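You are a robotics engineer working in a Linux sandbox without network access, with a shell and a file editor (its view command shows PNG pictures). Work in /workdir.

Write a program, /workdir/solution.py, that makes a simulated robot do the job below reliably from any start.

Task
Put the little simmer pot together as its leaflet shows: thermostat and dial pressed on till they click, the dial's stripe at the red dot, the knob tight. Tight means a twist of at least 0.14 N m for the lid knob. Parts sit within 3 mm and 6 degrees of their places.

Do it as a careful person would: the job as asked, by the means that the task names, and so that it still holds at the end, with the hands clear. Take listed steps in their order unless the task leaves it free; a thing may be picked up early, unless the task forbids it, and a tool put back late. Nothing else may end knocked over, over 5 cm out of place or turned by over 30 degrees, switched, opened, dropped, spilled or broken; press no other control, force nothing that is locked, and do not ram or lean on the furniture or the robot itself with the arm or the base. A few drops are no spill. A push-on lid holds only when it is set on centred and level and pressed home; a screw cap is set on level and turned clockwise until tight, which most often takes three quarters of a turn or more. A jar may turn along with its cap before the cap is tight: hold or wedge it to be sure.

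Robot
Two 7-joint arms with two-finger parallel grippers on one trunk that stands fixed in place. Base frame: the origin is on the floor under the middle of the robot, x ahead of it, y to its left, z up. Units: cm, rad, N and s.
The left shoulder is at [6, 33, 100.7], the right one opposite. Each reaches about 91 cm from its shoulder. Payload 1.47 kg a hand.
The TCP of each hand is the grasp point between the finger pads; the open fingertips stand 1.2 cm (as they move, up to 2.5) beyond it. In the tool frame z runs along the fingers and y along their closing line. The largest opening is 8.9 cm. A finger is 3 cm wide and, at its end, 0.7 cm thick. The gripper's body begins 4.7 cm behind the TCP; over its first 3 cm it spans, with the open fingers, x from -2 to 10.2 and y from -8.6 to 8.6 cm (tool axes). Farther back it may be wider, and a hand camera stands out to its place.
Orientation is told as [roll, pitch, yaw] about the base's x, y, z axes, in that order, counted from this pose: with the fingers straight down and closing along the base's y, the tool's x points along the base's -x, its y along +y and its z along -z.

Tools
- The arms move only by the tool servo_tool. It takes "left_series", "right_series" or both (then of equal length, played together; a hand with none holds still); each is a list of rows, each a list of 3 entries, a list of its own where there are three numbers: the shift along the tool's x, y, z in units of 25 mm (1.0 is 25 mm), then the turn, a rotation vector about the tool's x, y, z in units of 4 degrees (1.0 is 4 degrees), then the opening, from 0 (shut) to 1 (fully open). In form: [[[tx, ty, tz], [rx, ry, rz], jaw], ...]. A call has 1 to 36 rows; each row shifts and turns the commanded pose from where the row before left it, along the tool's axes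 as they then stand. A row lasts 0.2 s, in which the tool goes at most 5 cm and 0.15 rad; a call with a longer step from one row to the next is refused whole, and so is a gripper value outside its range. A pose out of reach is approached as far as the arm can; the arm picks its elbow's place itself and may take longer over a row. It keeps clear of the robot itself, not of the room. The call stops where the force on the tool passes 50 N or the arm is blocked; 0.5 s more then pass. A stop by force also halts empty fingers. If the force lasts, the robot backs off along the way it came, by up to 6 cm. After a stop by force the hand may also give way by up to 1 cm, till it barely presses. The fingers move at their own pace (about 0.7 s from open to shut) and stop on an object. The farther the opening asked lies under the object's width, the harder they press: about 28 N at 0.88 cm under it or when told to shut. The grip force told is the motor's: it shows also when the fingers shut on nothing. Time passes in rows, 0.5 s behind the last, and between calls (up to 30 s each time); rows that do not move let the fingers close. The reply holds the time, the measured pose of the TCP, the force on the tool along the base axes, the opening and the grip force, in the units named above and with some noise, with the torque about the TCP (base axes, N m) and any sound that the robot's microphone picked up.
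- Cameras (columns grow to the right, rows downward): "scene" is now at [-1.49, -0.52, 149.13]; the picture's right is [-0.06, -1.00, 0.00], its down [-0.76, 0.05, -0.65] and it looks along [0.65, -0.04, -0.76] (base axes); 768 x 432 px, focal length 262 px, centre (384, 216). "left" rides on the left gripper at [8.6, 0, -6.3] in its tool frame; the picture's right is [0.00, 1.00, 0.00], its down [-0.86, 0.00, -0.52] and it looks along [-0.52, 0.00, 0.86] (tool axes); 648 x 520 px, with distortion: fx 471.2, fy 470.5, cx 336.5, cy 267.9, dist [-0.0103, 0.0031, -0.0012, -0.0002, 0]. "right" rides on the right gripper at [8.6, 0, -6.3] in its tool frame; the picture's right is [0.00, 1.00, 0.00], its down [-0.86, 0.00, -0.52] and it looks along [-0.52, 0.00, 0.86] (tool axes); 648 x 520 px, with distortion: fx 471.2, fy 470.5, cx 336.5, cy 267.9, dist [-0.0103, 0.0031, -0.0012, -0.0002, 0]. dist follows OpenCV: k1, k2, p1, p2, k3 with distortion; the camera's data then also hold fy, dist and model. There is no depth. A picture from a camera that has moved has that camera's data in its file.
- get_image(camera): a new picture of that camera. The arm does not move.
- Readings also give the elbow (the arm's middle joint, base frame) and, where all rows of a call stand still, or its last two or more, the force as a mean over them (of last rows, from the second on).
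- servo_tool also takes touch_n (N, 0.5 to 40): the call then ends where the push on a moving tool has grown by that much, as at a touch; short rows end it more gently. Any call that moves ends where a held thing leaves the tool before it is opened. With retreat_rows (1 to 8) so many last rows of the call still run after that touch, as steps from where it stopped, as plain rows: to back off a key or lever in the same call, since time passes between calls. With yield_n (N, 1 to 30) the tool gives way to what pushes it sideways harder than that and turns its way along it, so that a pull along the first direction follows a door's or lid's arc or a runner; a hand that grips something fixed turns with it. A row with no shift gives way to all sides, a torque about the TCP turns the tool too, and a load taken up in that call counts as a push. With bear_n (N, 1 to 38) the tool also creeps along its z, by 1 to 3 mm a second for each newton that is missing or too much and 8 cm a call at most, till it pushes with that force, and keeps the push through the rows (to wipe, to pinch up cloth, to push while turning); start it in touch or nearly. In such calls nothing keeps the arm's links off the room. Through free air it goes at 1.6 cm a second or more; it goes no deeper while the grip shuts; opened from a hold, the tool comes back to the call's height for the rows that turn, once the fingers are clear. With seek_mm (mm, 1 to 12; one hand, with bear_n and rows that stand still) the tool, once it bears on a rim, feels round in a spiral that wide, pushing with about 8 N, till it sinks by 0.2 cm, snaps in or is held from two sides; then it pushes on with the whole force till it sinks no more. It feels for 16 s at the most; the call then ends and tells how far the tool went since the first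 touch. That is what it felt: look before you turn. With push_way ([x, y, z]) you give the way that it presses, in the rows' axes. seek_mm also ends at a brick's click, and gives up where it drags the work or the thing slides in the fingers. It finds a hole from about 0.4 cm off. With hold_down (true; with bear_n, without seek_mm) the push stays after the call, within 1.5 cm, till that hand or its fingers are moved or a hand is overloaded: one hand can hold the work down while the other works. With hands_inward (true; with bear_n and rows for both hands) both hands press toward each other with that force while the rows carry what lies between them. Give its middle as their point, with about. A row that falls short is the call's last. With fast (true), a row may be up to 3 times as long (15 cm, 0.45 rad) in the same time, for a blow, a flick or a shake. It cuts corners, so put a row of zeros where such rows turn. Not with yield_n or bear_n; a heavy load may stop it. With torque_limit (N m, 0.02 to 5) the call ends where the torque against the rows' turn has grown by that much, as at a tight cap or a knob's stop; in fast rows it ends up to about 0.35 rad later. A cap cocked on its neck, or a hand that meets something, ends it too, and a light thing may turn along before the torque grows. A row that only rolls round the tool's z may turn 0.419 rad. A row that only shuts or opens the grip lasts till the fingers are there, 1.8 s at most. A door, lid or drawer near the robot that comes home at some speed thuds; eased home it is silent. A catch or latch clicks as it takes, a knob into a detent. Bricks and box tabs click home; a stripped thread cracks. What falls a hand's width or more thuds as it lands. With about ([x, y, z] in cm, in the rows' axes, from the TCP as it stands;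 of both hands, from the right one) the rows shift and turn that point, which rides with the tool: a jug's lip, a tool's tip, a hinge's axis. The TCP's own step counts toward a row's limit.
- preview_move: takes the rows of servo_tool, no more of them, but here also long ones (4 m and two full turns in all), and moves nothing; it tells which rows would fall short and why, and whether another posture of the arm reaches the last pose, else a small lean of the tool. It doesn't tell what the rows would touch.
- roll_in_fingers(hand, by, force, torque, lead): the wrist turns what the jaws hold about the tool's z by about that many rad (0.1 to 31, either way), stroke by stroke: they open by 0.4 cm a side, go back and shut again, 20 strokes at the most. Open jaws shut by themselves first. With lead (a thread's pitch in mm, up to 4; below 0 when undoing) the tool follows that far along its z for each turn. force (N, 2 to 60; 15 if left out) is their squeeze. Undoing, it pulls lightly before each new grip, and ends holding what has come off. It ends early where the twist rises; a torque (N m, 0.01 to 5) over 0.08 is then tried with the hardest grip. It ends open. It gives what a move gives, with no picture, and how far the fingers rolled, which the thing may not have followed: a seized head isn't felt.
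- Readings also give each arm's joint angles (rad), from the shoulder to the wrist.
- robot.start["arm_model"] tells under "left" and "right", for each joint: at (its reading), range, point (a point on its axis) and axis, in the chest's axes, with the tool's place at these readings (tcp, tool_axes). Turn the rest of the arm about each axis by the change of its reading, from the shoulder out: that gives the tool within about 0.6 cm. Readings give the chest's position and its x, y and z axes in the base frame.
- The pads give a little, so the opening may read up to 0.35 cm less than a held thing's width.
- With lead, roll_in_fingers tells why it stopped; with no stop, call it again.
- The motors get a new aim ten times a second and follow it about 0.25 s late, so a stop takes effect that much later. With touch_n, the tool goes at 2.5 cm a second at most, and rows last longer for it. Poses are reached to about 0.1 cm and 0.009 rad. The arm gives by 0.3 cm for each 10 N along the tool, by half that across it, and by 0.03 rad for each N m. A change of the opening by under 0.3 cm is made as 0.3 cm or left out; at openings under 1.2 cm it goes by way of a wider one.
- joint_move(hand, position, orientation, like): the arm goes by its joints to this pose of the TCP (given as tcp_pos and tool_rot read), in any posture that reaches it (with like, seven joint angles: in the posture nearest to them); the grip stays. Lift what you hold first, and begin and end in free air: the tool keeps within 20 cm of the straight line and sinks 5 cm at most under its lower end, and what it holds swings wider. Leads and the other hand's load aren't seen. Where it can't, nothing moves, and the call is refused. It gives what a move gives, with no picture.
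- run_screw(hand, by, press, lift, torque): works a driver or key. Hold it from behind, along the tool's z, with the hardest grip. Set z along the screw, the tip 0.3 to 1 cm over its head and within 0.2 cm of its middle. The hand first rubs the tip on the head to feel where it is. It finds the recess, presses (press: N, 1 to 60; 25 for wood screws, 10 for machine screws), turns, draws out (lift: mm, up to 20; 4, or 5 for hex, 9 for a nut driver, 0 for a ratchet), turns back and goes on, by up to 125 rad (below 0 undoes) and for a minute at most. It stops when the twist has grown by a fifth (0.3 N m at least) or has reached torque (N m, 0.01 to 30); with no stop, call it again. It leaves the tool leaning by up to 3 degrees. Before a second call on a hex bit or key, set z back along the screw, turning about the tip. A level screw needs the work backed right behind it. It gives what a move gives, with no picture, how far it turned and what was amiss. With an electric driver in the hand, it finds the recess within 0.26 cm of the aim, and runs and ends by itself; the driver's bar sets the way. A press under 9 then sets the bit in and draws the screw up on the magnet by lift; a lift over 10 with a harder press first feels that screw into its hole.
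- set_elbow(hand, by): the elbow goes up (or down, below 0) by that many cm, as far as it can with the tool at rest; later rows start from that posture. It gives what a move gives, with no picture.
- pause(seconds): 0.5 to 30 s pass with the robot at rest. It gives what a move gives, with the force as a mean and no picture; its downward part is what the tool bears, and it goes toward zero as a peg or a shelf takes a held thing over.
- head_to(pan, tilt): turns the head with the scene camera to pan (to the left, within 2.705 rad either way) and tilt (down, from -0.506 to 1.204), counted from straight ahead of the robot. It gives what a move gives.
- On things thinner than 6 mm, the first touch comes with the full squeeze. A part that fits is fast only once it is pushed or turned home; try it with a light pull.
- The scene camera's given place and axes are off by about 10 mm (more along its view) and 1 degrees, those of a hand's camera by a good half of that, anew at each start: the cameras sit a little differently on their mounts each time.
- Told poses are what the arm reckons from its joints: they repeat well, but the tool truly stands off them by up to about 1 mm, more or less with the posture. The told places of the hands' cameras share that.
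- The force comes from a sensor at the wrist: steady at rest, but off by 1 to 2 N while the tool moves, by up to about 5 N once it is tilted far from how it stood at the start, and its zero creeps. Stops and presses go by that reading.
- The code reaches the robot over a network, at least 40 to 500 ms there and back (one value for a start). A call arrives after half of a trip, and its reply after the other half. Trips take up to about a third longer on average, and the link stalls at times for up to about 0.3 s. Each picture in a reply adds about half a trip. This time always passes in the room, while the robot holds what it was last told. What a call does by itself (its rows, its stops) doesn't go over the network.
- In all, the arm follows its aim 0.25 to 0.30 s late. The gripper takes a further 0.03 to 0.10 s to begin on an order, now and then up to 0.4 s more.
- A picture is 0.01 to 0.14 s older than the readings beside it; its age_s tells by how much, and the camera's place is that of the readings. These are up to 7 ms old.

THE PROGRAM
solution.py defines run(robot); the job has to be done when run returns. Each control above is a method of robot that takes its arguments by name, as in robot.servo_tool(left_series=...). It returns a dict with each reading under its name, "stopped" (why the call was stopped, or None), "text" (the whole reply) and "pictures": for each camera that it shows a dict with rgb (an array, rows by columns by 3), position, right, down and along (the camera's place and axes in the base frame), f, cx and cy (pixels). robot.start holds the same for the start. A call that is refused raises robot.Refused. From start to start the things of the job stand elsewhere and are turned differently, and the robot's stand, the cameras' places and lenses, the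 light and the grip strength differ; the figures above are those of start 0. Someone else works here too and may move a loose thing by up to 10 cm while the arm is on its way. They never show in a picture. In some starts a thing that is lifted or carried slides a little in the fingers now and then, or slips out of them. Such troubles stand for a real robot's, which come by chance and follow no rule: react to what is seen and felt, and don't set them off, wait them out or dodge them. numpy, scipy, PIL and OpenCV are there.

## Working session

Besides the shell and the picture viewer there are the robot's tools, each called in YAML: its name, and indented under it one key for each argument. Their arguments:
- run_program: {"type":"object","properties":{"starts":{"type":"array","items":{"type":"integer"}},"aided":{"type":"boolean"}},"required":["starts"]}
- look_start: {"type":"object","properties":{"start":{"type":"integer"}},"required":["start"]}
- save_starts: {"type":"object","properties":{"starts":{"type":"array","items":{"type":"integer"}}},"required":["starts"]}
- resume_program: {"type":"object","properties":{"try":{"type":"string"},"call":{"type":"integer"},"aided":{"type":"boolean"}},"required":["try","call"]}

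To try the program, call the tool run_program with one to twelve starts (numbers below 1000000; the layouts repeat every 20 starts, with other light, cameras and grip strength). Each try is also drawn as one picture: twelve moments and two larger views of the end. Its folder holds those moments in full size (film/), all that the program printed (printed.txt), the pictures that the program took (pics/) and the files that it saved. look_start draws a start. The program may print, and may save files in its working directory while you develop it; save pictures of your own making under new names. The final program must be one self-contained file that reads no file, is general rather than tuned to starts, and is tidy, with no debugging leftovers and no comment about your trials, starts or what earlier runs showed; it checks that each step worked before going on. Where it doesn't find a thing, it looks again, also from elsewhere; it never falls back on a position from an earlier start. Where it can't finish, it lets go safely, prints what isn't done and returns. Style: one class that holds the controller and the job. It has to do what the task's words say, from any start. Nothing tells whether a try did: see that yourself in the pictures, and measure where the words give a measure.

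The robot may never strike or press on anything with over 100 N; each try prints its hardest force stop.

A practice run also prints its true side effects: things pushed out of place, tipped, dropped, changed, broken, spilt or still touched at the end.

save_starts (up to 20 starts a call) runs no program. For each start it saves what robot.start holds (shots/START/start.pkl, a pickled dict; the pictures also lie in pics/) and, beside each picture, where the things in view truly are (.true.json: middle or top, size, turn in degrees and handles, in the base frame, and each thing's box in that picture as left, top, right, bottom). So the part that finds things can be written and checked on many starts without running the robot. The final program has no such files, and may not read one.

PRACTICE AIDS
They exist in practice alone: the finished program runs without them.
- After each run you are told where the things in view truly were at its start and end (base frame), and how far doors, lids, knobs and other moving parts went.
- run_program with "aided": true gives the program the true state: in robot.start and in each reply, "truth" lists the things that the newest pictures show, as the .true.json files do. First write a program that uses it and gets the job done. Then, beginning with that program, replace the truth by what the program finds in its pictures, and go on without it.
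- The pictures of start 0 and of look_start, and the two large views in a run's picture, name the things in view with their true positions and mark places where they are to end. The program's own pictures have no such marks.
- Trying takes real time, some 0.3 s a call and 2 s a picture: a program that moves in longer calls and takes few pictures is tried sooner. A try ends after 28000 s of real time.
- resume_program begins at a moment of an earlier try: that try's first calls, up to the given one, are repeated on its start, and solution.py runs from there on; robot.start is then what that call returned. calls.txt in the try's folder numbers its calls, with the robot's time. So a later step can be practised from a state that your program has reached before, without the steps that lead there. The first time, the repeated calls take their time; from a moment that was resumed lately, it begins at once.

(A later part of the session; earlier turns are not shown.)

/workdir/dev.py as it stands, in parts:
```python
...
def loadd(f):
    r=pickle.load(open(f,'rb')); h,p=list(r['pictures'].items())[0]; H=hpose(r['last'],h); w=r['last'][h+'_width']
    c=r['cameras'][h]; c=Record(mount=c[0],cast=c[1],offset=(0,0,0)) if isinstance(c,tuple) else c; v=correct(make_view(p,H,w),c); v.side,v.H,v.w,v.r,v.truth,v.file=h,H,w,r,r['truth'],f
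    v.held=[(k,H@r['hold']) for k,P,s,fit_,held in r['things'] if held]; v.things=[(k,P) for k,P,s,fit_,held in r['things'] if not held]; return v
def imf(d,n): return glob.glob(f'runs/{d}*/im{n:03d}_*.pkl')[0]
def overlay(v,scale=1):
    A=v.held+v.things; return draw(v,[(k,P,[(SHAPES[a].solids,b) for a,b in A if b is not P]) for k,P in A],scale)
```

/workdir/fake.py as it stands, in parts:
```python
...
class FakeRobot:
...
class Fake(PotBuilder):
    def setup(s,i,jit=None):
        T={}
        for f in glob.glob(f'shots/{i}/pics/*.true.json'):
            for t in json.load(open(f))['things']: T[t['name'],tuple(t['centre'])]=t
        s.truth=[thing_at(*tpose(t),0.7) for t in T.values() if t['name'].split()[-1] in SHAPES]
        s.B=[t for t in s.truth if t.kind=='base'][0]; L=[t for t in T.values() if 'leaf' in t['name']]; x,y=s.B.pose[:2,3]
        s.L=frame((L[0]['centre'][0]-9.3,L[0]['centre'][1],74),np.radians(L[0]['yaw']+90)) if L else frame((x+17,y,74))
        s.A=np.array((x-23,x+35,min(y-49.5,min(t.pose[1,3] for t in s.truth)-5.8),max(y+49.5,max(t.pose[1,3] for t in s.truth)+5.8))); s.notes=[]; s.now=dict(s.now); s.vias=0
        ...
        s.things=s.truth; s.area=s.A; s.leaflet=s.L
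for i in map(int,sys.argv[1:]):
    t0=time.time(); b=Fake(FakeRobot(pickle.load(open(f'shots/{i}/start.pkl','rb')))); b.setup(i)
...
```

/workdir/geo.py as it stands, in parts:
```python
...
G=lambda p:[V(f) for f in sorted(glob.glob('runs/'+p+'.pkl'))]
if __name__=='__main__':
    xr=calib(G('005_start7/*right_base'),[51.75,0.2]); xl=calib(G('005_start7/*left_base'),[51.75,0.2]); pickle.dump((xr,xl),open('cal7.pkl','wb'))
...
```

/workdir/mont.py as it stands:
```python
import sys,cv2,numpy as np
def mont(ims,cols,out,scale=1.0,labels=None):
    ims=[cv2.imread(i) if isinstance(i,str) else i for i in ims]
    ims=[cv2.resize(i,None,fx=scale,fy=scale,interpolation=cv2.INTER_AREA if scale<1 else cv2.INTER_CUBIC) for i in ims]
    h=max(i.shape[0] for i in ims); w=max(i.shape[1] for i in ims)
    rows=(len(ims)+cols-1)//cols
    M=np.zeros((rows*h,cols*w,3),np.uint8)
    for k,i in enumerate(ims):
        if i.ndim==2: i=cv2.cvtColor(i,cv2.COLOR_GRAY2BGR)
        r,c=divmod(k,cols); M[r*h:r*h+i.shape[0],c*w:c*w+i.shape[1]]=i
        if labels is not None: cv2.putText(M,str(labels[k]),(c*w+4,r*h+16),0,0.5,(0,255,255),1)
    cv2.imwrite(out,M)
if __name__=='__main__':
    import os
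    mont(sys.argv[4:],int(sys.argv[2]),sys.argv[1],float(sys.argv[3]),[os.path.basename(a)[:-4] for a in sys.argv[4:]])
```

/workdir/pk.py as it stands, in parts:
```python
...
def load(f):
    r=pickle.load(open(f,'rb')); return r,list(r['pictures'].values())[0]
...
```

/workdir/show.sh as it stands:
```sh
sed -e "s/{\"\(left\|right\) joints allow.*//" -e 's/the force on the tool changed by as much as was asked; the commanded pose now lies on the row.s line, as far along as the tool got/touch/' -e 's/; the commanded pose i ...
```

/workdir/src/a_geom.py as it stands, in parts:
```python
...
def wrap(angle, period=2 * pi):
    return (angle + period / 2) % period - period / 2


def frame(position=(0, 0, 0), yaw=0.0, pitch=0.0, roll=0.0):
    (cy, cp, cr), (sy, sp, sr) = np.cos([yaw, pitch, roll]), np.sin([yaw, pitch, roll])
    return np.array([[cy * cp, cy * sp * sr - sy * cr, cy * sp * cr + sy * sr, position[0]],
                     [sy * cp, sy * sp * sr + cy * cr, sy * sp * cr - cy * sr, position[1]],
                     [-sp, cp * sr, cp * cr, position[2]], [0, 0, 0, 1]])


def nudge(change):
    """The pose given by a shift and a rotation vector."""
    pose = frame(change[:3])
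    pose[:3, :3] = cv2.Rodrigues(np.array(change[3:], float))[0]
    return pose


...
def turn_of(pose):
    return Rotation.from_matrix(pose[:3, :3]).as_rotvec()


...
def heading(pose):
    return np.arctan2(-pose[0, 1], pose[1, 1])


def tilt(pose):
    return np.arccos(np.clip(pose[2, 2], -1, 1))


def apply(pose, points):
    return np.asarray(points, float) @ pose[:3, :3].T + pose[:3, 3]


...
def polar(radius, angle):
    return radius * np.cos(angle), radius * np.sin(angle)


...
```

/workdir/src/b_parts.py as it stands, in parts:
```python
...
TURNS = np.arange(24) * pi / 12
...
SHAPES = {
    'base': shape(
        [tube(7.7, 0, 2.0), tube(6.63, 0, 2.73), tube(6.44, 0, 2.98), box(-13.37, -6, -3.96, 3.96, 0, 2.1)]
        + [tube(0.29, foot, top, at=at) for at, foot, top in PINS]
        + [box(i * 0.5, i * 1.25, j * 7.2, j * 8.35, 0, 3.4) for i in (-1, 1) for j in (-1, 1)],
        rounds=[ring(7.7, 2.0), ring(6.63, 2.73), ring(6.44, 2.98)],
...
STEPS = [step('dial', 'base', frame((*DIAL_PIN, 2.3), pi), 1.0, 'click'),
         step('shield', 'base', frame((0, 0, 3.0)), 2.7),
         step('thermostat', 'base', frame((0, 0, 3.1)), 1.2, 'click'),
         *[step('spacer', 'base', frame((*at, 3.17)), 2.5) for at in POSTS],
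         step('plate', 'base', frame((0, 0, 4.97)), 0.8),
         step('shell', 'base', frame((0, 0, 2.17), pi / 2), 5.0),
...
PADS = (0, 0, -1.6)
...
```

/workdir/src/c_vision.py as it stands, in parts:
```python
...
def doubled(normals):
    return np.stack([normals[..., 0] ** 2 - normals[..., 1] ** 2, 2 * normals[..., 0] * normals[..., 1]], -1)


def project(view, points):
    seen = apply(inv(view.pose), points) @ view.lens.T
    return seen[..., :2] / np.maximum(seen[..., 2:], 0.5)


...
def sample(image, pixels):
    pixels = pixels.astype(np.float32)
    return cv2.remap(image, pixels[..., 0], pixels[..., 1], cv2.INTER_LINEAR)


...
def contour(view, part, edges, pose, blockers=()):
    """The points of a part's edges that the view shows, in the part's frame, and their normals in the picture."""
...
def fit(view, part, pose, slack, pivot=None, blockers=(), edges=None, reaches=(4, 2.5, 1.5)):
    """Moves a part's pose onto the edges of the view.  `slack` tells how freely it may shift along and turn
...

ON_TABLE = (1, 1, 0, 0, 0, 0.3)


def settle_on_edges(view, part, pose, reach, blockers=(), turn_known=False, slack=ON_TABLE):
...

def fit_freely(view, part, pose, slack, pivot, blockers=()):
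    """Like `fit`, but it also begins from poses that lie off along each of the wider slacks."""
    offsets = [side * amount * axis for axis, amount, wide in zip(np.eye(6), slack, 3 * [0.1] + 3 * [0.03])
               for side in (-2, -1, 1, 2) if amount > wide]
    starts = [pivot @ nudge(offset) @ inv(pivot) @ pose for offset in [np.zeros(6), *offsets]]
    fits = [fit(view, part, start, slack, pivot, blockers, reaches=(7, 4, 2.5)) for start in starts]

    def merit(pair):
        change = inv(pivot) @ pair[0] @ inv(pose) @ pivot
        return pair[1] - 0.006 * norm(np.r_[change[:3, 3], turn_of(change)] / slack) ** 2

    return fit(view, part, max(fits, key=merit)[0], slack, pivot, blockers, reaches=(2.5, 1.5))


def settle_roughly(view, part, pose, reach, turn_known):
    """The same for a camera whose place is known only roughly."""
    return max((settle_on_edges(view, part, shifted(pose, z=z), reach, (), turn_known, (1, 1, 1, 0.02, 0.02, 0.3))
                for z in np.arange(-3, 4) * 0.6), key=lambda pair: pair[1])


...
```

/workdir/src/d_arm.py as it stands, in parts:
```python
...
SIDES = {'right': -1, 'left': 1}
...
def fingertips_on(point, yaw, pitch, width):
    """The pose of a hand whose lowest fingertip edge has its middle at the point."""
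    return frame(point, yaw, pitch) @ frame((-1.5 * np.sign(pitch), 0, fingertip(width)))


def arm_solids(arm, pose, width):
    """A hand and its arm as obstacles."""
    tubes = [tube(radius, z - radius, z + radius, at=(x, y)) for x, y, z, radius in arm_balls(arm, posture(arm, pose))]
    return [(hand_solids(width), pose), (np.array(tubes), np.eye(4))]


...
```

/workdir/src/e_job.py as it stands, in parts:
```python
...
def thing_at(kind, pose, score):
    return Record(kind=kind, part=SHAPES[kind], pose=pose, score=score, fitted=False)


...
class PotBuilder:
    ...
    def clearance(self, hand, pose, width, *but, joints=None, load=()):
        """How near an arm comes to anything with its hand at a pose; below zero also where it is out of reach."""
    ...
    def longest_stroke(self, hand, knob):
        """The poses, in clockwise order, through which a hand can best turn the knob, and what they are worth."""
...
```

run_program:
  starts: [8,13]
  aided: true

```text
start 8: the program ran to its end; ended at 989 s after 633 calls; force stops 0; side effects: none; picture: runs/015_start8/film.png
truly, at the start (base frame, cm): simmer pot base middle [55.2, -3.4, 76.8], turned -87.0 degrees; gold heat shield middle [69.4, 35.7, 74.7], turned -100.0 degrees; ceramic spacer middle [52.0, 40.4, 74.9], turned -41.0 degrees; ceramic spacer middle [55.0, 28.2, 74.9], turned -126.0 degrees; ceramic spacer middle [45.3, 11.3, 74.9], turned 179.0 degrees; grey heating plate middle [41.1, 29.8, 75.0], turned -1.0 degrees; white pot shell middle [59.7, 15.0, 79.1], turned -3.0 degrees; black side handle middle [35.2, 5.0, 75.0], turned -85.0 degrees; black side handle middle [42.9, -47.6, 75.0], turned -134.0 degrees; little crock middle [52.9, -24.5, 78.0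], turned -121.0 degrees; little glass lid middle [62.2, -47.4, 76.4], turned -146.0 degrees; blue thermostat middle [39.2, 9.9, 75.3], turned -71.0 degrees; lid knob middle [38.3, -33.7, 75.3], turned 101.0 degrees; orange dial middle [49.3, -37.8, 74.9], turned -94.0 degrees
truly, at the end (base frame, cm): simmer pot base middle [56.3, -3.3, 76.8], turned -87.0 degrees; white pot shell middle [59.1, -3.1, 81.3], turned -87.0 degrees; black side handle middle [58.7, 5.9, 84.9], turned 93.0 degrees; black side handle middle [59.6, -12.1, 84.9], turned -87.0 degrees; little crock middle [59.5, -2.8, 83.7], turned -115.0 degrees; little glass lid middle [59.5, -2.8, 89.4], turned -102.0 degrees; lid knob middle [59.5, -2.8, 92.1], turned 98.0 degrees; orange dial middle [49.4, -3.6, 77.1], turned -87.0 degrees
ned 17.00 [59.52 -2.88 95.03] F [ 3.  -4.3  0.4] T 0.03 w 3.2 [([59.4, -2.8], -115.0), (87.0, -101.0), (90.9, -153.0)]
[565 t895] screw None turned 18.32 [59.47 -2.87 95.01] F [ 2.7 -3.1  0.3] T 0.02 w 3.12 [([59.4, -2.8], -115.0), (87.0, -101.0), (90.8, 132.0)]
[573 t907] screw None turned 19.62 [59.47 -2.87 95.04] F [ 2.1 -3.4  0.4] T 0.04 w 3.2 [([59.4, -2.8], -115.0), (87.0, -102.0), (90.8, 58.0)]
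[581 t920] screw None turned 20.93 [59.56 -2.91 95.15] F [ 3.2 -3.7  3.7] T 0.04 w 3.12 [([59.4, -2.8], -115.0), (87.0, -101.0), (90.8, -17.0)]
[589 t932] screw None turned 22.24 [59.47 -2.86 95.08] F [ 3.3 -3.7  1.6] T 0.02 w 3.2 [([59.4, -2.8], -115.0), (87.0, -101.0), (90.8, -92.0)]
[597 t945] screw None turned 23.54 [59.51 -2.94 95.07] F [ 4.8 -3.3  0.3] T 0.03 w 3.07 [([59.4, -2.8], -115.0), (87.0, -101.0), (90.7, -166.0)]
[605 t959] screw None turned 24.85 [59.48 -2.85 95.11] F [ 2.5 -3.2  1. ] T 0.07 w 3.2 [([59.5, -2.8], -115.0), (87.0, -101.0), (90.7, 120.0)]
[612 t969] servo_tool STOP stopped in row 3 (right hand): the torque grew by the amount asked; the commanded pose is now the measured one [  59.56   -2.86   95.12    0.19   -0.1  -147.71] F [ 1.8 -0.4  0.2] w 3.07 HEARD None
[613 t969] screw stopped in row 3 (right hand): the torque grew by the amount turned 25.06 [59.56 -2.86 95.12] F [ 1.8 -0.4  0.2] T -0.14 w 3.07 [([59.5, -2.8], -115.0), (87.0, -101.0), (90.7, 108.0)]
[615 t970] screw step turned 25.06 [59.56 -2.87 95.12] F [ 1.9 -0.5  0.1] T 0.23 w 3.07 [([59.5, -2.8], -115.0), (87.0, -102.0), (90.7, 107.0)]
[617 t971] screw step turned 25.06 [59.56 -2.88 95.12] F [ 2.  -0.3  0.2] T 0.22 w 3.07 [([59.5, -2.8], -115.0), (87.0, -102.0), (90.7, 105.0)]
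[619 t972] screw step turned 25.06 [59.56 -2.88 95.12] F [ 2.1 -0.3  0.3] T 0.24 w 3.07 [([59.5, -2.8], -115.0), (87.0, -102.0), (90.7, 103.0)]
[621 t973] screw step turned 25.06 [59.54 -2.9  95.12] F [ 1.9 -0.5  0.4] T 0.25 w 3.07 [([59.5, -2.8], -115.0), (87.0, -102.0), (90.7, 101.0)]
[623 t974] screw step turned 25.06 [59.54 -2.91 95.11] F [ 2.1 -0.5  0.2] T 0.24 w 3.07 [([59.5, -2.8], -115.0), (87.0, -102.0), (90.7, 99.0)]
[625 t975] screw step turned 25.06 [59.53 -2.92 95.11] F [ 2.1 -1.   0.3] T 0.52 w 3.12 [([59.5, -2.8], -115.0), (87.0, -102.0), (90.7, 98.0)]
[632 t985] im 68 host lid 0.3601321007328558 [ 0.07 -0.04 -0.01  0.01  0.   -0.01] err [-0.01  0.07  0.38] 0.0
[632 t985] im 68 inspect knob BAD 0.4011059141746519 [-0.2  -0.13 -0.09] [ 0.09 -0.56 -0.15] err [-0.22 -0.04  0.79] 0.0

start 13: the program ran to its end; ended at 1973 s after 1632 calls; force stops 0; side effects: none; picture: runs/015_start13/film.png
truly, at the start (base frame, cm): simmer pot base middle [66.6, 1.0, 76.8], turned -85.0 degrees; gold heat shield middle [74.9, 39.9, 74.7], turned -155.0 degrees; ceramic spacer middle [51.1, 2.5, 74.9], turned -54.0 degrees; ceramic spacer middle [44.7, -9.3, 74.9], turned -174.0 degrees; ceramic spacer middle [49.2, -2.7, 74.9], turned -69.0 degrees; grey heating plate middle [52.2, 39.9, 75.0], turned 69.0 degrees; white pot shell middle [69.0, 21.2, 79.1], turned -2.0 degrees; black side handle middle [49.3, -19.9, 75.0], turned 73.0 degrees; black side handle middle [48.2, -34.7, 75.0], turned 102.0 degrees; little crock middle [65.1, -20.0, 78.0], turned -111.0 degrees; little glass lid middle [71.0, -39.6, 76.4], turned 112.0 degrees; blue thermostat middle [49.2, 18.5, 75.3], turned -71.0 degrees; lid knob middle [49.0, -25.5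, 75.3], turned -85.0 degrees; orange dial middle [54.2, -40.9, 74.9], turned 122.0 degrees
truly, at the end (base frame, cm): simmer pot base middle [67.2, 1.6, 76.8], turned -83.0 degrees; white pot shell middle [70.1, 2.0, 81.3], turned -84.0 degrees; black side handle middle [69.1, 11.0, 84.9], turned 96.0 degrees; black side handle middle [71.1, -7.0, 84.9], turned -84.0 degrees; little crock middle [70.2, 2.3, 83.7], turned -103.0 degrees; little glass lid middle [69.5, 1.4, 90.0], turned -173.0 degrees; lid knob middle [69.9, 1.8, 92.9], turned -12.0 degrees; orange dial middle [60.4, 0.8, 77.1], turned -85.0 degrees
5855485151449 [-0.06  0.07  0.11  0.01  0.   -0.01] err [-0.07 -0.19  0.51] 0.0
[1566 t1898] im 73 inspect knob BAD 0.891352543367867 [-0.06  0.41 -0.19] [-3.15 -0.4  -0.  ] err [-0.08 -0.06  0.12] 0.0
[1574 t1906] im 74 hold knob 0.6862303448765257 w 3.12 [-0.02  0.01 -0.03  0.05  0.3   1.52] err [-0.06 -0.11  0.11] 0.0
[1576 t1910] lowered knob touch rel base [  0.25   0.23  17.47  -0.51  -0.05 -29.94] F [0.9 0.3 1.3] w 3.12
[1581 t1915] im 75 host lid 0.861012675060133 [-0.18  0.14  0.08  0.01  0.   -0.01] err [-0.13 -0.14  0.7 ] 0.0
[1581 t1915] im 75 inspect knob BAD 0.37590216543122845 [-0.04  0.35 -0.05] [ 0.23 -0.05  0.  ] err [-0.13 -0.1   0.35] 0.0
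the knob does not stay in its place
[1581 t1915] plan knob ('left', 'cost 3.4', 'at', array([69.97,  2.1 ]), 's0.38', 'yaw 2.73>2.73 tilt 0.45>0.45', 'err [-0.13 -0.1   0.35] 0.0') 0.5s
[1583 t1917] plan knob ('left', 'cost 3.5', 'at', array([70.12,  2.26]), 's0.77', 'yaw 2.75>2.73 tilt 0.45>0.45', 'err [0.02 0.06 0.35] 0.0') 0.5s
[1591 t1926] im 77 hold knob 0.5147738336607007 w 3.16 [-0.04 -0.01 -0.02 -0.07 -0.1  -0.09] err [0.06 0.06 0.35] 0.0
[1596 t1931] im 78 hold knob 0.520765440086621 w 3.16 [-0.06 -0.03  0.05  0.06  2.15 -0.06] err [0.17 0.02 0.5 ] 0.0
[1596 t1931] im 78 host lid 0.2808576857969722 [ 0. -0.  0. -0. -0.  0.] err [ 0.17  0.36 -1.3 ] 0.0
[1600 t1937] lowered knob touch rel base [  0.21   0.16  17.64  -0.41  -0.56 -29.87] F [-0.2  0.4  1.3] w 3.16
[1605 t1941] im 79 host lid 0.7871877637265909 [-0.4   0.33  0.06  0.01  0.    0.03] err [-0.22 -0.29  1.05] 0.0
the knob is not seen in its place
[1607 t1943] plan knob ('left', 'cost 3.5', 'at', array([69.9 ,  2.05]), 's0.78', 'yaw 2.50>2.47 tilt 0.45>0.45', 'err [0.   0.15 0.55] 0.0') 0.5s
[1609 t1946] plan knob ('left', 'cost 3.5', 'at', array([69.95,  2.03]), 's0.71', 'yaw 2.48>2.47 tilt 0.45>0.45', 'err [0.05 0.13 0.55] 0.0') 0.6s
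[1617 t1955] im 82 hold knob 0.43161580561067103 w 3.24 [-0.02 -0.02 -0.02  0.55  0.13  0.3 ] err [0.07 0.11 0.54] 0.0
[1622 t1960] im 83 hold knob 0.49157971762130326 w 3.24 [ 0.02 -0.02  0.02  0.03 -0.07  0.04] err [0.08 0.11 0.49] 0.0
[1622 t1960] im 83 host lid 0.27173037179245474 [-0.  0.  0.  0.  0.  0.] err [ 0.28  0.41 -1.15] 0.0
[1626 t1966] lowered knob touch rel base [ -0.22  -0.06  17.76   0.05   0.22 -30.07] F [-0.1  0.4  0.9] w 3.24
[1631 t1970] im 84 host lid 0.6584329655712484 [-0.45  0.33  0.02  0.    0.    0.03] err [-0.41 -0.39  1.57] 0.0
the knob is not seen in its place
not done knob
```

```bash
cd /workdir && sh show.sh runs/015_start8 120 | grep -v "plan \| host \| hold " | cut -c1-130 | sed 's/lowered //; s/rel base //' | awk '!/screw None/ || ++n<5' | head -75
```

```text
28 area [30.88 96.13 -54.09 45.41] leaflet [76.13 -10.34 73.99 . . -6.88] missing [] [right [-.12 -.05 -1.94 .57 -.18 .4
28 base58-30.76 lid62-480.89 spacer45110.86 spacer55280.81 spacer52400.79 handle3550.75 handle42-480.74 shell60150.74 th
48 dial touch [-9.53 .1 3.31 .03 .57 -179.96] F [.1 -.2 .5] w 2.75
49 rub .05 dz .00 [-9.61 .15 3.31] F [1. -.1 2.4]
50 rub .05 dz -.08 [-9.8 .17 3.23] F [-3.3 1.4 3.7]
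51 rub .1 dz .07 [-9.54 -.07 3.3 ] F [.7 -.4 2.9]
52 rub .1 dz .02 [-9.59 .07 3.25] F [-3.1 . 3.6]
53 rub .16 dz -.15 [-9.65 .15 3.1 ] F [. .2 -.1]
54 rub .16 dz -.77 [-9.51 -.08 2.48] F [-1.2 -.9 -.5]
55 dial touch [-9.47 .03 2.34 -.23 -.07 -179.79] F [-.6 -.5 .4] w 2.75
60 im 17 inspect dial OK .71 [.12 .09 .08] [.8 .18 -.11] err [-.03 -.1 .16] -1.6
67 servo_tool [48.79 -4.18 80.38 -.28 .08 93.68] F [-7.8 -6.3 21. ] w .0 HEARD snap
89 shield touch [.05 .1 5.6 .13 .04 120. ] F [-.3 -.2 . ] w .48
90 rub .05 dz -.04 [.1 -.04 5.6 ] F [-2.3 -.1 2.9]
91 rub .05 dz -.48 [.1 .05 5.09] F [-2.8 -1.2 1. ]
92 shield touch [.17 .09 3.04 .34 .24 119.89] F [-1.1 -.1 1.1] w .48
97 im 21 inspect shield OK .77 [-.02 -.1 .03] [-.01 .56 -.06] err [.02 -.12 .05] -.8
116 thermostat touch [.17 .11 4.17 -.28 -.27 -29.99] F [.2 . .6] w 2.0
117 rub .05 dz -.16 [.02 .04 4.01] F [-.5 -2.2 2.5]
118 rub .05 dz -.17 [.01 .03 4. ] F [-2.3 -2. 3. ]
119 rub .1 dz .08 [.18 .19 4.08] F [-1.1 -1.2 3. ]
120 rub .1 dz -.30 [.14 .06 3.7 ] F [-1.9 .8 .4]
121 thermostat touch [.21 .03 3.08 .29 -.05 -30.27] F [-.6 .4 .8] w 2.0
126 im 25 inspect thermostat OK .76 [.04 -.03 -.02] [-1.9 -.61 -.27] err [.05 -.02 .04] .0
134 servo_tool [58.82 -3.41 82.07 -.3 .17 58.33] F [-7.8 5.1 20. ] w .0 HEARD snap
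156 spacer touch [3.68 .07 5.33 .35 .49 120.42] F [-.6 .6 .4] w 1.52
157 rub .05 dz .00 [3.68 .07 5.33] F [-1.1 -1.1 3.3]
158 rub .05 dz -.01 [3.67 .06 5.32] F [-2.6 -.8 2.9]
159 rub .1 dz .02 [3.7 .09 5.34] F [-.7 -2. 2.4]
160 rub .1 dz .01 [3.69 .08 5.33] F [-3.1 -1.3 3.2]
161 rub .16 dz .04 [3.78 .2 5.37] F [1.4 -1.4 2.6]
162 rub .16 dz -.27 [3.75 .03 5.06] F [-.2 .2 .1]
163 spacer touch [3.72 .06 3.09 .1 -.2 120.24] F [-.4 .3 .8] w 1.52
168 im 29 inspect spacer OK .81 [. -.05 -. ] [.43 -.22 -.07] err [-.06 -.14 .02] .0
187 spacer touch [-1.78 3.19 3.07 -.24 .39 -90.87] F [-1. -.8 -.2] w 1.47
192 im 33 inspect spacer OK .85 [-.01 .1 .02] [2.54 .5 -.2 ] err [.11 -.01 .01] .0
206 REFUSED joint_move was refused: it found no way there; nothing moved [59.18859529110815 1.4249715072623275 90.64] [.
215 spacer touch [-1.69 -3.03 3.07 .16 .08 -165.57] F [-1.7 .1 .8] w 1.6
220 im 37 inspect spacer OK .86 [-.1 -.07 .04] [-1.8 .62 .03] err [.06 .1 -.01] .0
239 plate touch [.11 .03 5.42 -.39 .27 119.87] F [-1.6 .5 -1.2] w .4
240 rub .05 dz -.03 [.08 .05 5.39] F [-2.3 . 2. ]
241 rub .05 dz -.48 [.14 .11 4.91] F [-2.8 -.4 -.4]
242 plate touch [.12 .13 4.87 .2 .22 119.99] F [-2.5 -.2 .1] w .4
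247 im 41 inspect plate OK .81 [-.01 -.12 -.05] [.36 .36 -.11] err [.01 -. -.01] -.0
266 shell touch [-.01 .04 3.1 -.08 .13 89.83] F [. .4 -1.6] w .45
267 rub .05 dz .03 [. .01 3.11] F [-2.2 -.8 1.3]
268 rub .05 dz -.01 [.06 .08 3.05] F [-3.5 -.7 1.5]
269 rub .1 dz .00 [.12 .25 3.05] F [-2.8 .1 .7]
270 rub .1 dz .03 [.19 .06 3.08] F [-3.5 -.2 1.8]
271 rub .16 dz -.06 [.08 .15 3.07] F [-1.2 .3 -.4]
272 rub .16 dz -.07 [.07 -.13 3.05] F [-3.6 .2 1. ]
273 rub .22 dz -.01 [.1 .29 3.03] F [-1. .9 -.5]
274 rub .22 dz -.06 [.1 -.17 2.97] F [-3.5 . 2.1]
281 shell touch [.04 .01 3.12 -.22 .18 89.78] F [-.1 -.3 -2.1] w .45
282 rub .05 dz -.04 [.05 .03 3.06] F [-2. -1.5 .7]
283 rub .05 dz -.04 [.05 .06 3.03] F [-3.5 -1. .7]
284 rub .1 dz -.02 [.12 .19 3.04] F [-2.8 -.6 .2]
285 rub .1 dz -.01 [.11 .1 3.04] F [-3.1 .3 1.3]
286 rub .16 dz -.01 [.14 .13 3.04] F [-.9 .5 -.6]
287 rub .16 dz -.06 [.06 -.14 2.98] F [-3.8 .3 .7]
288 rub .22 dz -.06 [.19 .31 2.93] F [-1.7 .2 1.4]
289 rub .22 dz -.18 [.02 -.03 2.81] F [-3.3 2.7 1.6]
296 shell touch [.23 .11 3.14 -.27 .03 90.21] F [-.3 .4 -2.2] w .45
297 rub .05 dz -.07 [.1 .09 3.05] F [-1.7 .5 1.7]
298 rub .05 dz -.11 [.06 .1 2.97] F [-2.2 .7 2.3]
299 rub .1 dz -.03 [.08 .15 3. ] F [-1.3 -.8 -.9]
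300 rub .1 dz -.05 [.09 .01 2.91] F [-3.5 .6 1.4]
301 rub .16 dz .01 [.03 .14 2.99] F [-1.6 -.8 1. ]
302 rub .16 dz -.06 [.08 -.08 2.88] F [-3.2 -.4 1.6]
303 rub .22 dz .00 [.13 .25 2.9 ] F [-.9 .4 -.2]
304 rub .22 dz -.64 [.11 -.06 2.23] F [-4.6 1.1 .5]
305 shell touch [.09 .01 2.11 .08 .07 89.99] F [-2.7 .7 -1.8] w .45
310 im 47 inspect shell OK .67 [-.14 -.02 -.03] [.22 .44 -.5 ] err [-.01 -.22 .03] -.0
329 handle touch [.19 9.04 11.46 .3 .17 89.95] F [-.9 . -.6] w 4.19
330 rub .05 dz -.38 [.24 9.06 11.08] F [-1.6 -.3 -.4]
```

```bash
cd /workdir && sh show.sh runs/015_start13 150 | sed 's/lowered //; s/rel base //' | grep -n "inspect lid" | head -1;  sh show.sh runs/015_start13 150 | sed 's/lowered //; s/rel base //' | awk '/hold lid/{f=1} f' | awk '!/screw None/ || ++n%12==1' | head -42
```

```text
130:379 im 61 inspect lid OK .94 [.07 -.06 .05] [-.05 -.11 . ] err [.01 .01 .15] .0
365 im 59 hold lid .93 w 2.2 [.03 -.05 . .23 .15 -.73] err [.01 -.01 .11] .0
370 im 60 hold lid .88 w 2.2 [.01 . -.03 -.01 -.06 . ] err [-.04 -.03 .11] .0
370 im 60 host crock .66 [-.03 .03 .02 -. -. -. ] err [-. -.1 .09] .0
374 lid touch [.16 .29 12.96 -.17 .1 75.03] F [. -.8 -.1] w 2.2
379 im 61 host crock .84 [.06 .03 .01 . -. -. ] err [.04 -.05 .1 ] .0
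379 im 61 inspect lid OK .94 [.07 -.06 .05] [-.05 -.11 . ] err [.01 .01 .15] .0
379 plan knob right cost 4.3 at [49.1 -25.6] s0.76 yaw -2.07>-2.50 tilt .30>0.30 err [.1 -.1 .11] .0 .6s
381 plan knob right cost 4.2 at [49.06 -25.55] s0.69 yaw -2.04>-2.50 tilt .30>0.30 err [.06 -.05 .11] .0 .6s
389 im 63 hold knob .75 w 3.2 [-. .02 -.03 -.14 .37 .46] err [-.01 -.04 .08] .0
394 im 64 hold knob .76 w 3.2 [.05 . -.05 .01 -.25 -.01] err [-.04 -.01 .06] .0
394 im 64 host lid .92 [-.03 .03 -.04 .01 .01 . ] err [-.02 -.01 .11] .0
398 knob touch [.3 .39 17.62 -.23 -.12 -29.9 ] F [-.3 -1.1 .1] w 3.2
399 rub .05 dz -.02 [.31 .37 17.6 ] F [-.8 -1.5 2.8]
400 rub .05 dz -.62 [.31 .34 17. ] F [-.7 -1.9 .2]
401 knob touch [.3 .34 17. -.23 -.12 -29.9 ] F [-.4 -1.4 -.2] w 3.2
406 im 65 host lid .93 [.03 -.05 -.01 -. -. . ] err [.03 -.08 .1 ] .0
406 im 65 inspect knob OK .70 [-.01 -.01 -.12] [-.19 .19 .17] err [.02 -.09 .08] .0
406 screwplan right yaw 1.31 tilt .95 3 tilt .30 1.7s
410 screw brace turned .00 [69.27 -.84 90.33] F [.4 -.9 .7] T .10 w 8.88 [[69.9 2.0] -104.0 87.0 -175.0 91.1 -111.0]
412 screw braced turned .00 [69.31 -.82 90.28] F [-4.4 -3.7 13.8] T .21 w 8.92 [[69.9 2.0] -104.0 87.0 -175.0 91.1 -111.0]
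420 screw None turned .25 [69.8 2.38 95.14] F [3.8 1. 3.5] T .03 w 3.12 [[70.0 2.0] -104.0 87.0 -175.0 91.1 -126.0]
516 screw None turned 3.38 [69.84 2.43 95.14] F [1.9 4. 1.3] T .05 w 3.12 [[70.1 2.0] -104.0 87.0 -175.0 91.1 52.0]
610 screw None turned 6.48 [69.84 2.47 95.06] F [3.9 2.5 .6] T .06 w 3.12 [[70.1 2.0] -104.0 87.0 -175.0 91.0 -126.0]
706 screw None turned 9.58 [69.87 2.51 95.13] F [3.2 3.5 1.8] T .06 w 3.2 [[70.2 2.1] -104.0 87.0 -175.0 91.0 61.0]
802 screw None turned 12.68 [69.93 2.54 95.12] F [4.7 3.7 .7] T .05 w 3.16 [[70.2 2.1] -104.0 87.0 -175.0 90.9 -19.0]
898 screw None turned 15.76 [69.94 2.53 95.16] F [6.1 2.1 1.5] T .06 w 3.08 [[70.2 2.2] -104.0 87.0 -175.0 90.9 -41.0]
994 screw None turned 18.84 [69.96 2.64 95.17] F [3.7 4. 2.9] T .05 w 3.08 [[70.2 2.2] -104.0 87.0 -175.0 90.9 -41.0]
1089 screw None turned 21.92 [69.96 2.56 95.14] F [6.1 2.1 2.3] T .04 w 3.08 [[70.2 2.3] -104.0 87.0 -175.0 90.9 -40.0]
1185 screw None turned 25.01 [69.96 2.62 95.19] F [5.3 3.5 2. ] T .05 w 3.08 [[70.2 2.3] -104.0 87.0 -175.0 90.9 -40.0]
1281 screw None turned 28.09 [69.97 2.62 95.22] F [5.1 4.1 2.9] T .06 w 3.08 [[70.2 2.3] -104.0 87.0 -175.0 90.9 -41.0]
1377 screw None turned 31.17 [69.97 2.65 95.21] F [4.3 5. 2.7] T .05 w 3.08 [[70.2 2.3] -103.0 87.0 -175.0 90.9 -40.0]
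1473 screw None turned 34.25 [69.96 2.63 95.14] F [4.7 6.3 2.2] T .03 w 3.08 [[70.2 2.3] -103.0 86.9 -174.0 91.0 -40.0]
the knob does not get tight
1511 plan knob left cost 4.1 at [70.02 2.01] s0.70 yaw 2.74>2.73 tilt .45>0.45 err [.02 -.09 .08] .0 .5s
1514 plan knob left cost 3.7 at [70.15 2.48] s0.81 yaw 2.72>2.73 tilt .45>0.45 err [-.05 -.02 .18] .0 .5s
1522 im 67 hold knob .43 w 3.16 [-.07 .01 -.04 -.57 .3 -.56] err [.05 -.04 .18] .0
1527 im 68 hold knob .69 w 3.16 [.16 .02 -.15 .08 -.39 -.01] err [-.07 .03 .06] .0
1527 im 68 host lid .30 [. . . -. . .] err [.03 .12 -1.9 ] .0
1531 knob touch [.39 .4 17.42 -.22 -.08 -29.96] F [-.1 .2 1.2] w 3.16
1536 im 69 host lid .50 [.05 -.11 .07 . -. . ] err [-.05 -.15 .28] .0
1536 im 69 inspect knob BAD .89 [-.17 .32 -.05] [-2.92 -.89 .27] err [-.09 -.07 .13] .0
1544 im 70 hold knob .67 w 3.16 [-. .11 .02 .22 -.22 -.32] err [-.14 -.06 .05] .0
```

```bash
cd /workdir
cat > t13.py <<'E'
import sys
exec(open('fake.py').read().split('for i in map')[0])
def make(x,y,yaw=0.08,leaf=14):
    b=Fake(FakeRobot(pickle.load(open('shots/13/start.pkl','rb')))); b.setup(13); b.parked=True
    B=thing_at('base',frame((x,y,74),yaw),1); b.base=B; b.things=[B]
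    for st in STEPS:
        host=next(t for t in b.things if t.kind==st.host); b.things.append(thing_at(st.kind,host.pose@st.seat,1))
    b.area=np.array((x-23,x+35,y-49.5,y+49.5)); b.leaflet=frame((x+leaf,y,74)); return b
if __name__=='__main__':
  for x,y in ((71,1.5),(69.5,1.5),(66,-3),(63,0)):
    b=make(x,y); knob,lid=b.things[-1],b.things[-2]; R=[]
    print(x,y,'alone',[(len(s[1]),round(tilt(s[1][0]),2)) for s in (b.longest_stroke(h,knob) for h in SIDES)])
    for holder,turner in (SIDES,reversed(SIDES)):
      rim=apply(lid.pose,(0,0,0.93))
      for out,yaw,lean in product((2.8,3.7),TURNS,(0.95,1.1,1.25,1.4)):
        pose=fingertips_on(rim+(*polar(-out,yaw),0),yaw,-lean,8.9)
        if b.clearance(holder,pose,8.9,lid)>0.3:
            b.bracing=arm_solids(b.arms[holder],pose,8.9); w,s=b.longest_stroke(turner,knob); b.bracing=[]
            if s: R.append((len(s),round(tilt(s[0]),2),holder,out,round(wrap(yaw),2),lean))
    print(len(R),str(sorted(R,reverse=True)[:7]).replace('np.float64',''))
E
python3 t13.py
```

```text
71 1.5 alone [(9, np.float64(0.6)), (9, np.float64(0.45))]
50 [(9, (0.6), 'left', 3.7, (-1.05), 1.4), (9, (0.6), 'left', 3.7, (-1.05), 1.25), (9, (0.6), 'left', 2.8, (-1.05), 1.4), (9, (0.45), 'right', 3.7, (1.57), 1.1), (9, (0.45), 'right', 3.7, (1.31), 1.1), (9, (0.45), 'right', 3.7, (1.05), 1.4), (9, (0.45), 'right', 3.7, (1.05), 1.25)]
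69.5 1.5 alone [(9, np.float64(0.45)), (9, np.float64(0.45))]
55 [(9, (0.45), 'right', 3.7, (1.57), 1.1), (9, (0.45), 'right', 3.7, (1.31), 1.1), (9, (0.45), 'right', 3.7, (1.05), 1.4), (9, (0.45), 'right', 3.7, (1.05), 1.25), (9, (0.45), 'right', 3.7, (1.05), 1.1), (9, (0.45), 'right', 3.7, (-0.79), 1.4), (9, (0.45), 'right', 2.8, (1.05), 1.4)]
66 -3 alone [(11, np.float64(0.15)), (9, np.float64(0.3))]
70 [(11, (0.15), 'left', 3.7, (0.79), 1.4), (11, (0.15), 'left', 3.7, (0.52), 1.4), (11, (0.15), 'left', 3.7, (0.52), 1.25), (11, (0.15), 'left', 3.7, (0.26), 1.4), (11, (0.15), 'left', 3.7, (0.26), 1.25), (11, (0.15), 'left', 3.7, (0.0), 1.4), (11, (0.15), 'left', 3.7, (0.0), 1.25)]
63 0 alone [(13, np.float64(0.0)), (13, np.float64(0.0))]
80 [(13, (0.0), 'right', 3.7, (1.31), 1.1), (13, (0.0), 'right', 3.7, (1.05), 1.4), (13, (0.0), 'right', 3.7, (1.05), 1.25), (13, (0.0), 'right', 3.7, (1.05), 1.1), (13, (0.0), 'right', 3.7, (0.0), 1.4), (13, (0.0), 'right', 3.7, (0.0), 1.25), (13, (0.0), 'right', 3.7, (-0.26), 1.4)]
```

```bash
cd /workdir && cat > t12.py <<'E'
from dev import *
ims=[]
for d,n in (('014_start14',49),('015_start8',68)):
    v=loadd(imf(d,n)); ims.append(overlay(v,1)); print([(t['name'][-6:],t['centre'],t['tilt'],t['foot_top_z']) for t in v.truth if t['name'].split()[-1] in ('plate','lid','knob')],[(k,P[:3,3]) for k,P in v.held+v.things if k in('plate','lid','knob')])
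cv2.imwrite('v/a.png',np.hstack(ims))
E
python3 t12.py
```

```text
[(' plate', [54.1, -8.8, 81.1], 5, [79.5, 82.6]), ('ss lid', [55.6, -48.6, 76.4], 0, [74.0, 78.8]), ('d knob', [39.1, -41.0, 75.3], 0, [74.0, 76.7])] [('plate', array([54.19, -8.72, 80.87])), ('lid', array([ 55.67, -48.49,  74.03])), ('knob', array([ 39.35, -41.05,  74.03]))]
[('ss lid', [59.5, -2.8, 89.4], 0, [87.0, 91.8]), ('d knob', [59.5, -2.8, 92.1], 0, [90.7, 93.4])] [('lid', array([59.41, -2.74, 87.39])), ('knob', array([59.41, -2.72, 91.5 ])), ('plate', array([59.07, -3.19, 79.01]))]
```

View /workdir/v/a.png

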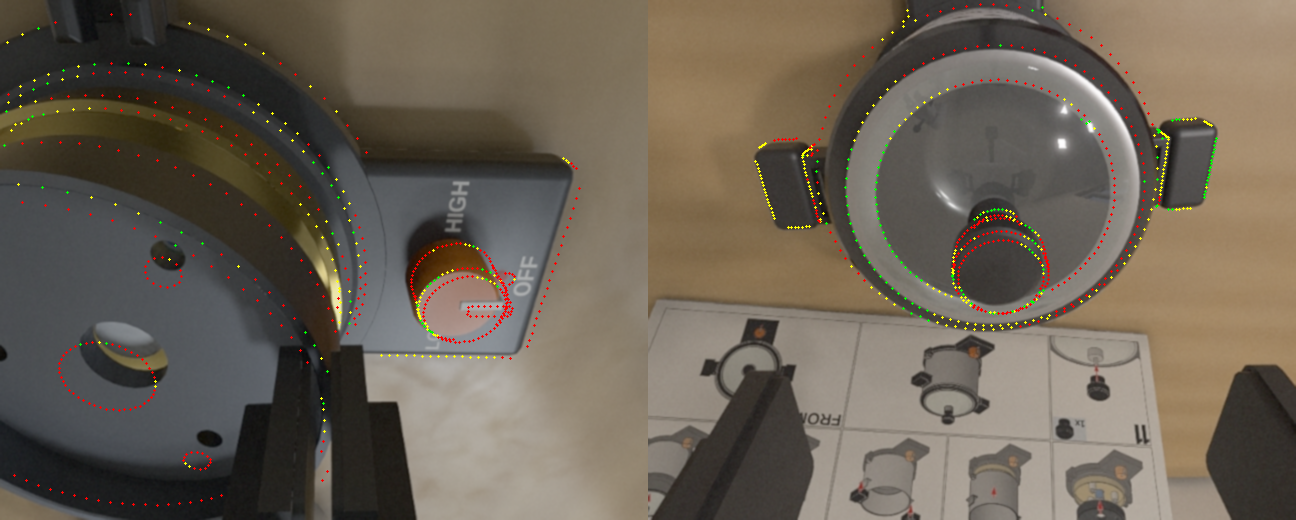

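```bash
cd /workdir && cat > ed.py <<'E'
def sub(f,a,b,n=1):
    s=open(f).read(); assert s.count(a)>=1,(f,a); open(f,'w').write(s.replace(a,b,n))
def cut(f,a,b,new):
    s=open(f).read(); i=s.index(a); j=s.index(b,i); open(f,'w').write(s[:i]+new+s[j:])
J='src/e_job.py'; V='src/c_vision.py'; P='src/b_parts.py'; A='src/d_arm.py'; G='src/a_geom.py'
E
cp src/c_vision.py /tmp/c_old.py; python3 - <<'E'
from ed import *
cut(V,"def fit_freely(","def settle_roughly",'''def fit_freely(view, part, pose, slack, pivot, blockers=()):
    """Like `fit`, but it also begins from the most promising of many poses scattered widely round the given one."""
    points, normals = contour(view, part, part.edges, pose, blockers)
    if len(points) < 12:
        return pose, 0.0
    local, changes = apply(inv(pivot) @ pose, points), SCATTER * slack
    pixels = project(view, apply(pivot, local + changes[:, None, :3] + np.cross(changes[:, None, 3:], local)))
    promise = (sample(cv2.GaussianBlur(view.field, (0, 0), 2), pixels) * doubled(normals)).sum((1, 2))
    starts = [pose] + [pivot @ nudge(changes[k]) @ inv(pivot) @ pose for k in np.argsort(-promise)[:8]]
    fits = [fit(view, part, start, slack, pivot, blockers, reaches=(6, 4, 2.5)) for start in starts]

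    def merit(pair):
        change = inv(pivot) @ pair[0] @ inv(pose) @ pivot
        return pair[1] - 0.04 * np.log1p(norm(np.r_[change[:3, 3], turn_of(change)] / slack) ** 2 / 5)

    return fit(view, part, max(fits, key=merit)[0], slack, pivot, blockers, reaches=(2.5, 1.5))


''')
sub(V,"ON_TABLE = (1, 1, 0, 0, 0, 0.3)\n","ON_TABLE = (1, 1, 0, 0, 0, 0.3)\nSCATTER = np.random.default_rng(0).normal(size=(3000, 6)) * np.linspace(0.7, 3, 3000)[:, None]\n")
E
cat > t14.py <<'E'
from dev import *
import dev
old={}; exec(''.join(open('/workdir/src/'+f).read() for f in ('a_geom.py','b_parts.py'))+open('/tmp/c_old.py').read(),old)
rng=np.random.default_rng(1); res={}
for f in sorted(glob.glob('runs/014_start14/im*.pkl')+glob.glob('runs/015_start*/im0[1-5]*.pkl')+glob.glob('runs/015_start*/im06[0-4]*.pkl')):
    r=pickle.load(open(f,'rb')); h=[t for t in r['things'] if t[4]]
    if not h: continue
    v=loadd(f); k,P=v.held[0]
    if P[2,3]<75.5: continue
    part=SHAPES[k]; piv=frame(apply(v.H,PADS),heading(v.H)); t0=time.time()
    A,s=fit_freely(v,part,P,part.play,piv); dt=time.time()-t0; B,s0=old['fit_freely'](v,part,P,part.play,piv); E=[];E0=[]
    for j in range(4):
        Q=piv@nudge(rng.normal(size=6)*(0.1,0.02,0.3,0.03*(part.radius>3),0.07,0.02))@inv(piv)@A
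        E.append(norm((fit_freely(v,part,Q,part.play,piv)[0]-A)[:2,3])); E0.append(norm((old['fit_freely'](v,part,Q,part.play,piv)[0]-A)[:2,3]))
    print(f[5:-4],k,'%.2f %.2f'%(s,s0),(A-B)[:3,3],'new',np.array(E),'old',np.array(E0),'%.2fs'%dt)
E
python3 t14.py | sed 's/_right\|_left\|_start//g; s/0\././g; s/  */ /g' | awk 'NR%4!=0'
```

```text
01414/im016 dial .67 .65 [-.03 .02 -.02] new [.01 .01 .02 .02] old [. .01 .02 .02] .09s
01414/im023 shield .81 .80 [ . . -.] new [.01 .01 . . ] old [.02 .04 . . ] .09s
01414/im029 thermostat .76 .74 [ . -. -.] new [.02 .01 .02 .02] old [.02 .03 .01 .02] .05s
01414/im031 thermostat .74 .74 [ . . -.] new [.03 .01 .03 .02] old [.01 .01 .1 . ] .05s
01414/im032 thermostat .76 .75 [ .01 .01 -.01] new [.05 .03 .01 .01] old [.12 .09 .02 . ] .05s
01414/im033 thermostat .74 .73 [-. -.01 .01] new [.01 .02 .02 .01] old [.02 .04 .28 .02] .06s
01414/im041 spacer .62 .59 [-.02 .01 -.06] new [.02 .03 . .01] old [.03 .02 .02 .02] .04s
01414/im045 spacer .61 .54 [-.02 -.04 -.05] new [.04 .05 .01 .04] old [. . .01 .04] .04s
01414/im049 plate .68 .26 [-.02 .16 -.53] new [. .01 . . ] old [. .01 . .08] .09s
01414/im051 plate .68 .62 [ . . -.] new [. . . .] old [.01 .09 . . ] .09s
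01414/im055 shell .75 .76 [-. . -.] new [.03 . . .02] old [.04 .03 .01 .51] .07s
01414/im059 handle .76 .76 [-. . -.] new [.03 .07 .03 .03] old [.07 .08 .05 .01] .07s
01414/im064 handle .60 .61 [ . . -.] new [.01 .01 .01 .02] old [.01 .08 .05 .04] .07s
01414/im068 crock .67 .65 [. .01 .01] new [.1 .09 .05 .03] old [.8 .08 .02 .37] .07s
01414/im072 lid .83 .82 [-. . -.] new [. . . .] old [. . . .] .08s
01513/im016 dial .60 .60 [ . . -.] new [.02 .03 .01 .04] old [.01 .05 .05 .02] .06s
01513/im020 shield .76 .76 [-. . .] new [.01 .01 .01 .03] old [.02 .04 . .04] .07s
01513/im024 thermostat .73 .73 [-. -. -.] new [.03 .01 . .01] old [.04 .01 . .01] .06s
01513/im032 spacer .60 .61 [-. -. -.] new [.04 .04 .01 .02] old [.18 .06 .05 .13] .04s
01513/im036 spacer .51 .51 [.01 .02 .02] new [.04 .03 .02 .02] old [.07 . .01 .03] .04s
01513/im040 plate .71 .71 [ . -. .] new [. . . .] old [.41 .27 . .07] .08s
01513/im048 handle .75 .75 [-. . .] new [. . .01 .01] old [. .01 . . ] .07s
01513/im052 handle .75 .75 [ . . -.] new [. .01 .02 . ] old [.07 .22 .3 . ] .08s
01513/im056 crock .70 .67 [.02 .01 .03] new [.09 .17 .11 .02] old [.03 .38 .11 .02] .05s
01513/im064 knob .77 .77 [. . .] new [. . .01 .01] old [. . . .] .07s
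0158/im016 dial .62 .46 [ .02 -.21 .15] new [.06 .04 .05 .1 ] old [.04 .07 .04 .11] .06s
0158/im020 shield .79 .79 [ . -. .] new [.01 .01 . . ] old [.02 .01 . .01] .08s
0158/im028 spacer .60 .60 [ .02 -. .02] new [.04 . . .05] old [.04 .11 .01 . ] .04s
0158/im032 spacer .59 .59 [ . -.01 .01] new [.01 .04 .01 . ] old [.02 .08 .04 .01] .08s
0158/im036 spacer .83 .80 [-.01 . .02] new [.23 . . .01] old [.23 .01 . . ] .04s
0158/im044 shell .79 .79 [ . -. .] new [. .01 . . ] old [. . . .3] .07s
0158/im045 shell .79 .79 [-. . -.] new [.02 .01 . .03] old [.33 . . 1.07] .07s
0158/im046 shell .81 .81 [-. -. .] new [.07 .01 . . ] old [.09 . . . ] .08s
0158/im054 handle .72 .63 [.05 .16 .1 ] new [.05 .09 .05 .04] old [.05 .09 .05 .02] .08s
0158/im058 crock .67 .65 [-. .04 .02] new [.07 .07 .04 .09] old [.28 .04 .04 .06] .06s
0158/im062 lid .82 .82 [-. . -.] new [. . . .] old [. .17 . . ] .09s
```

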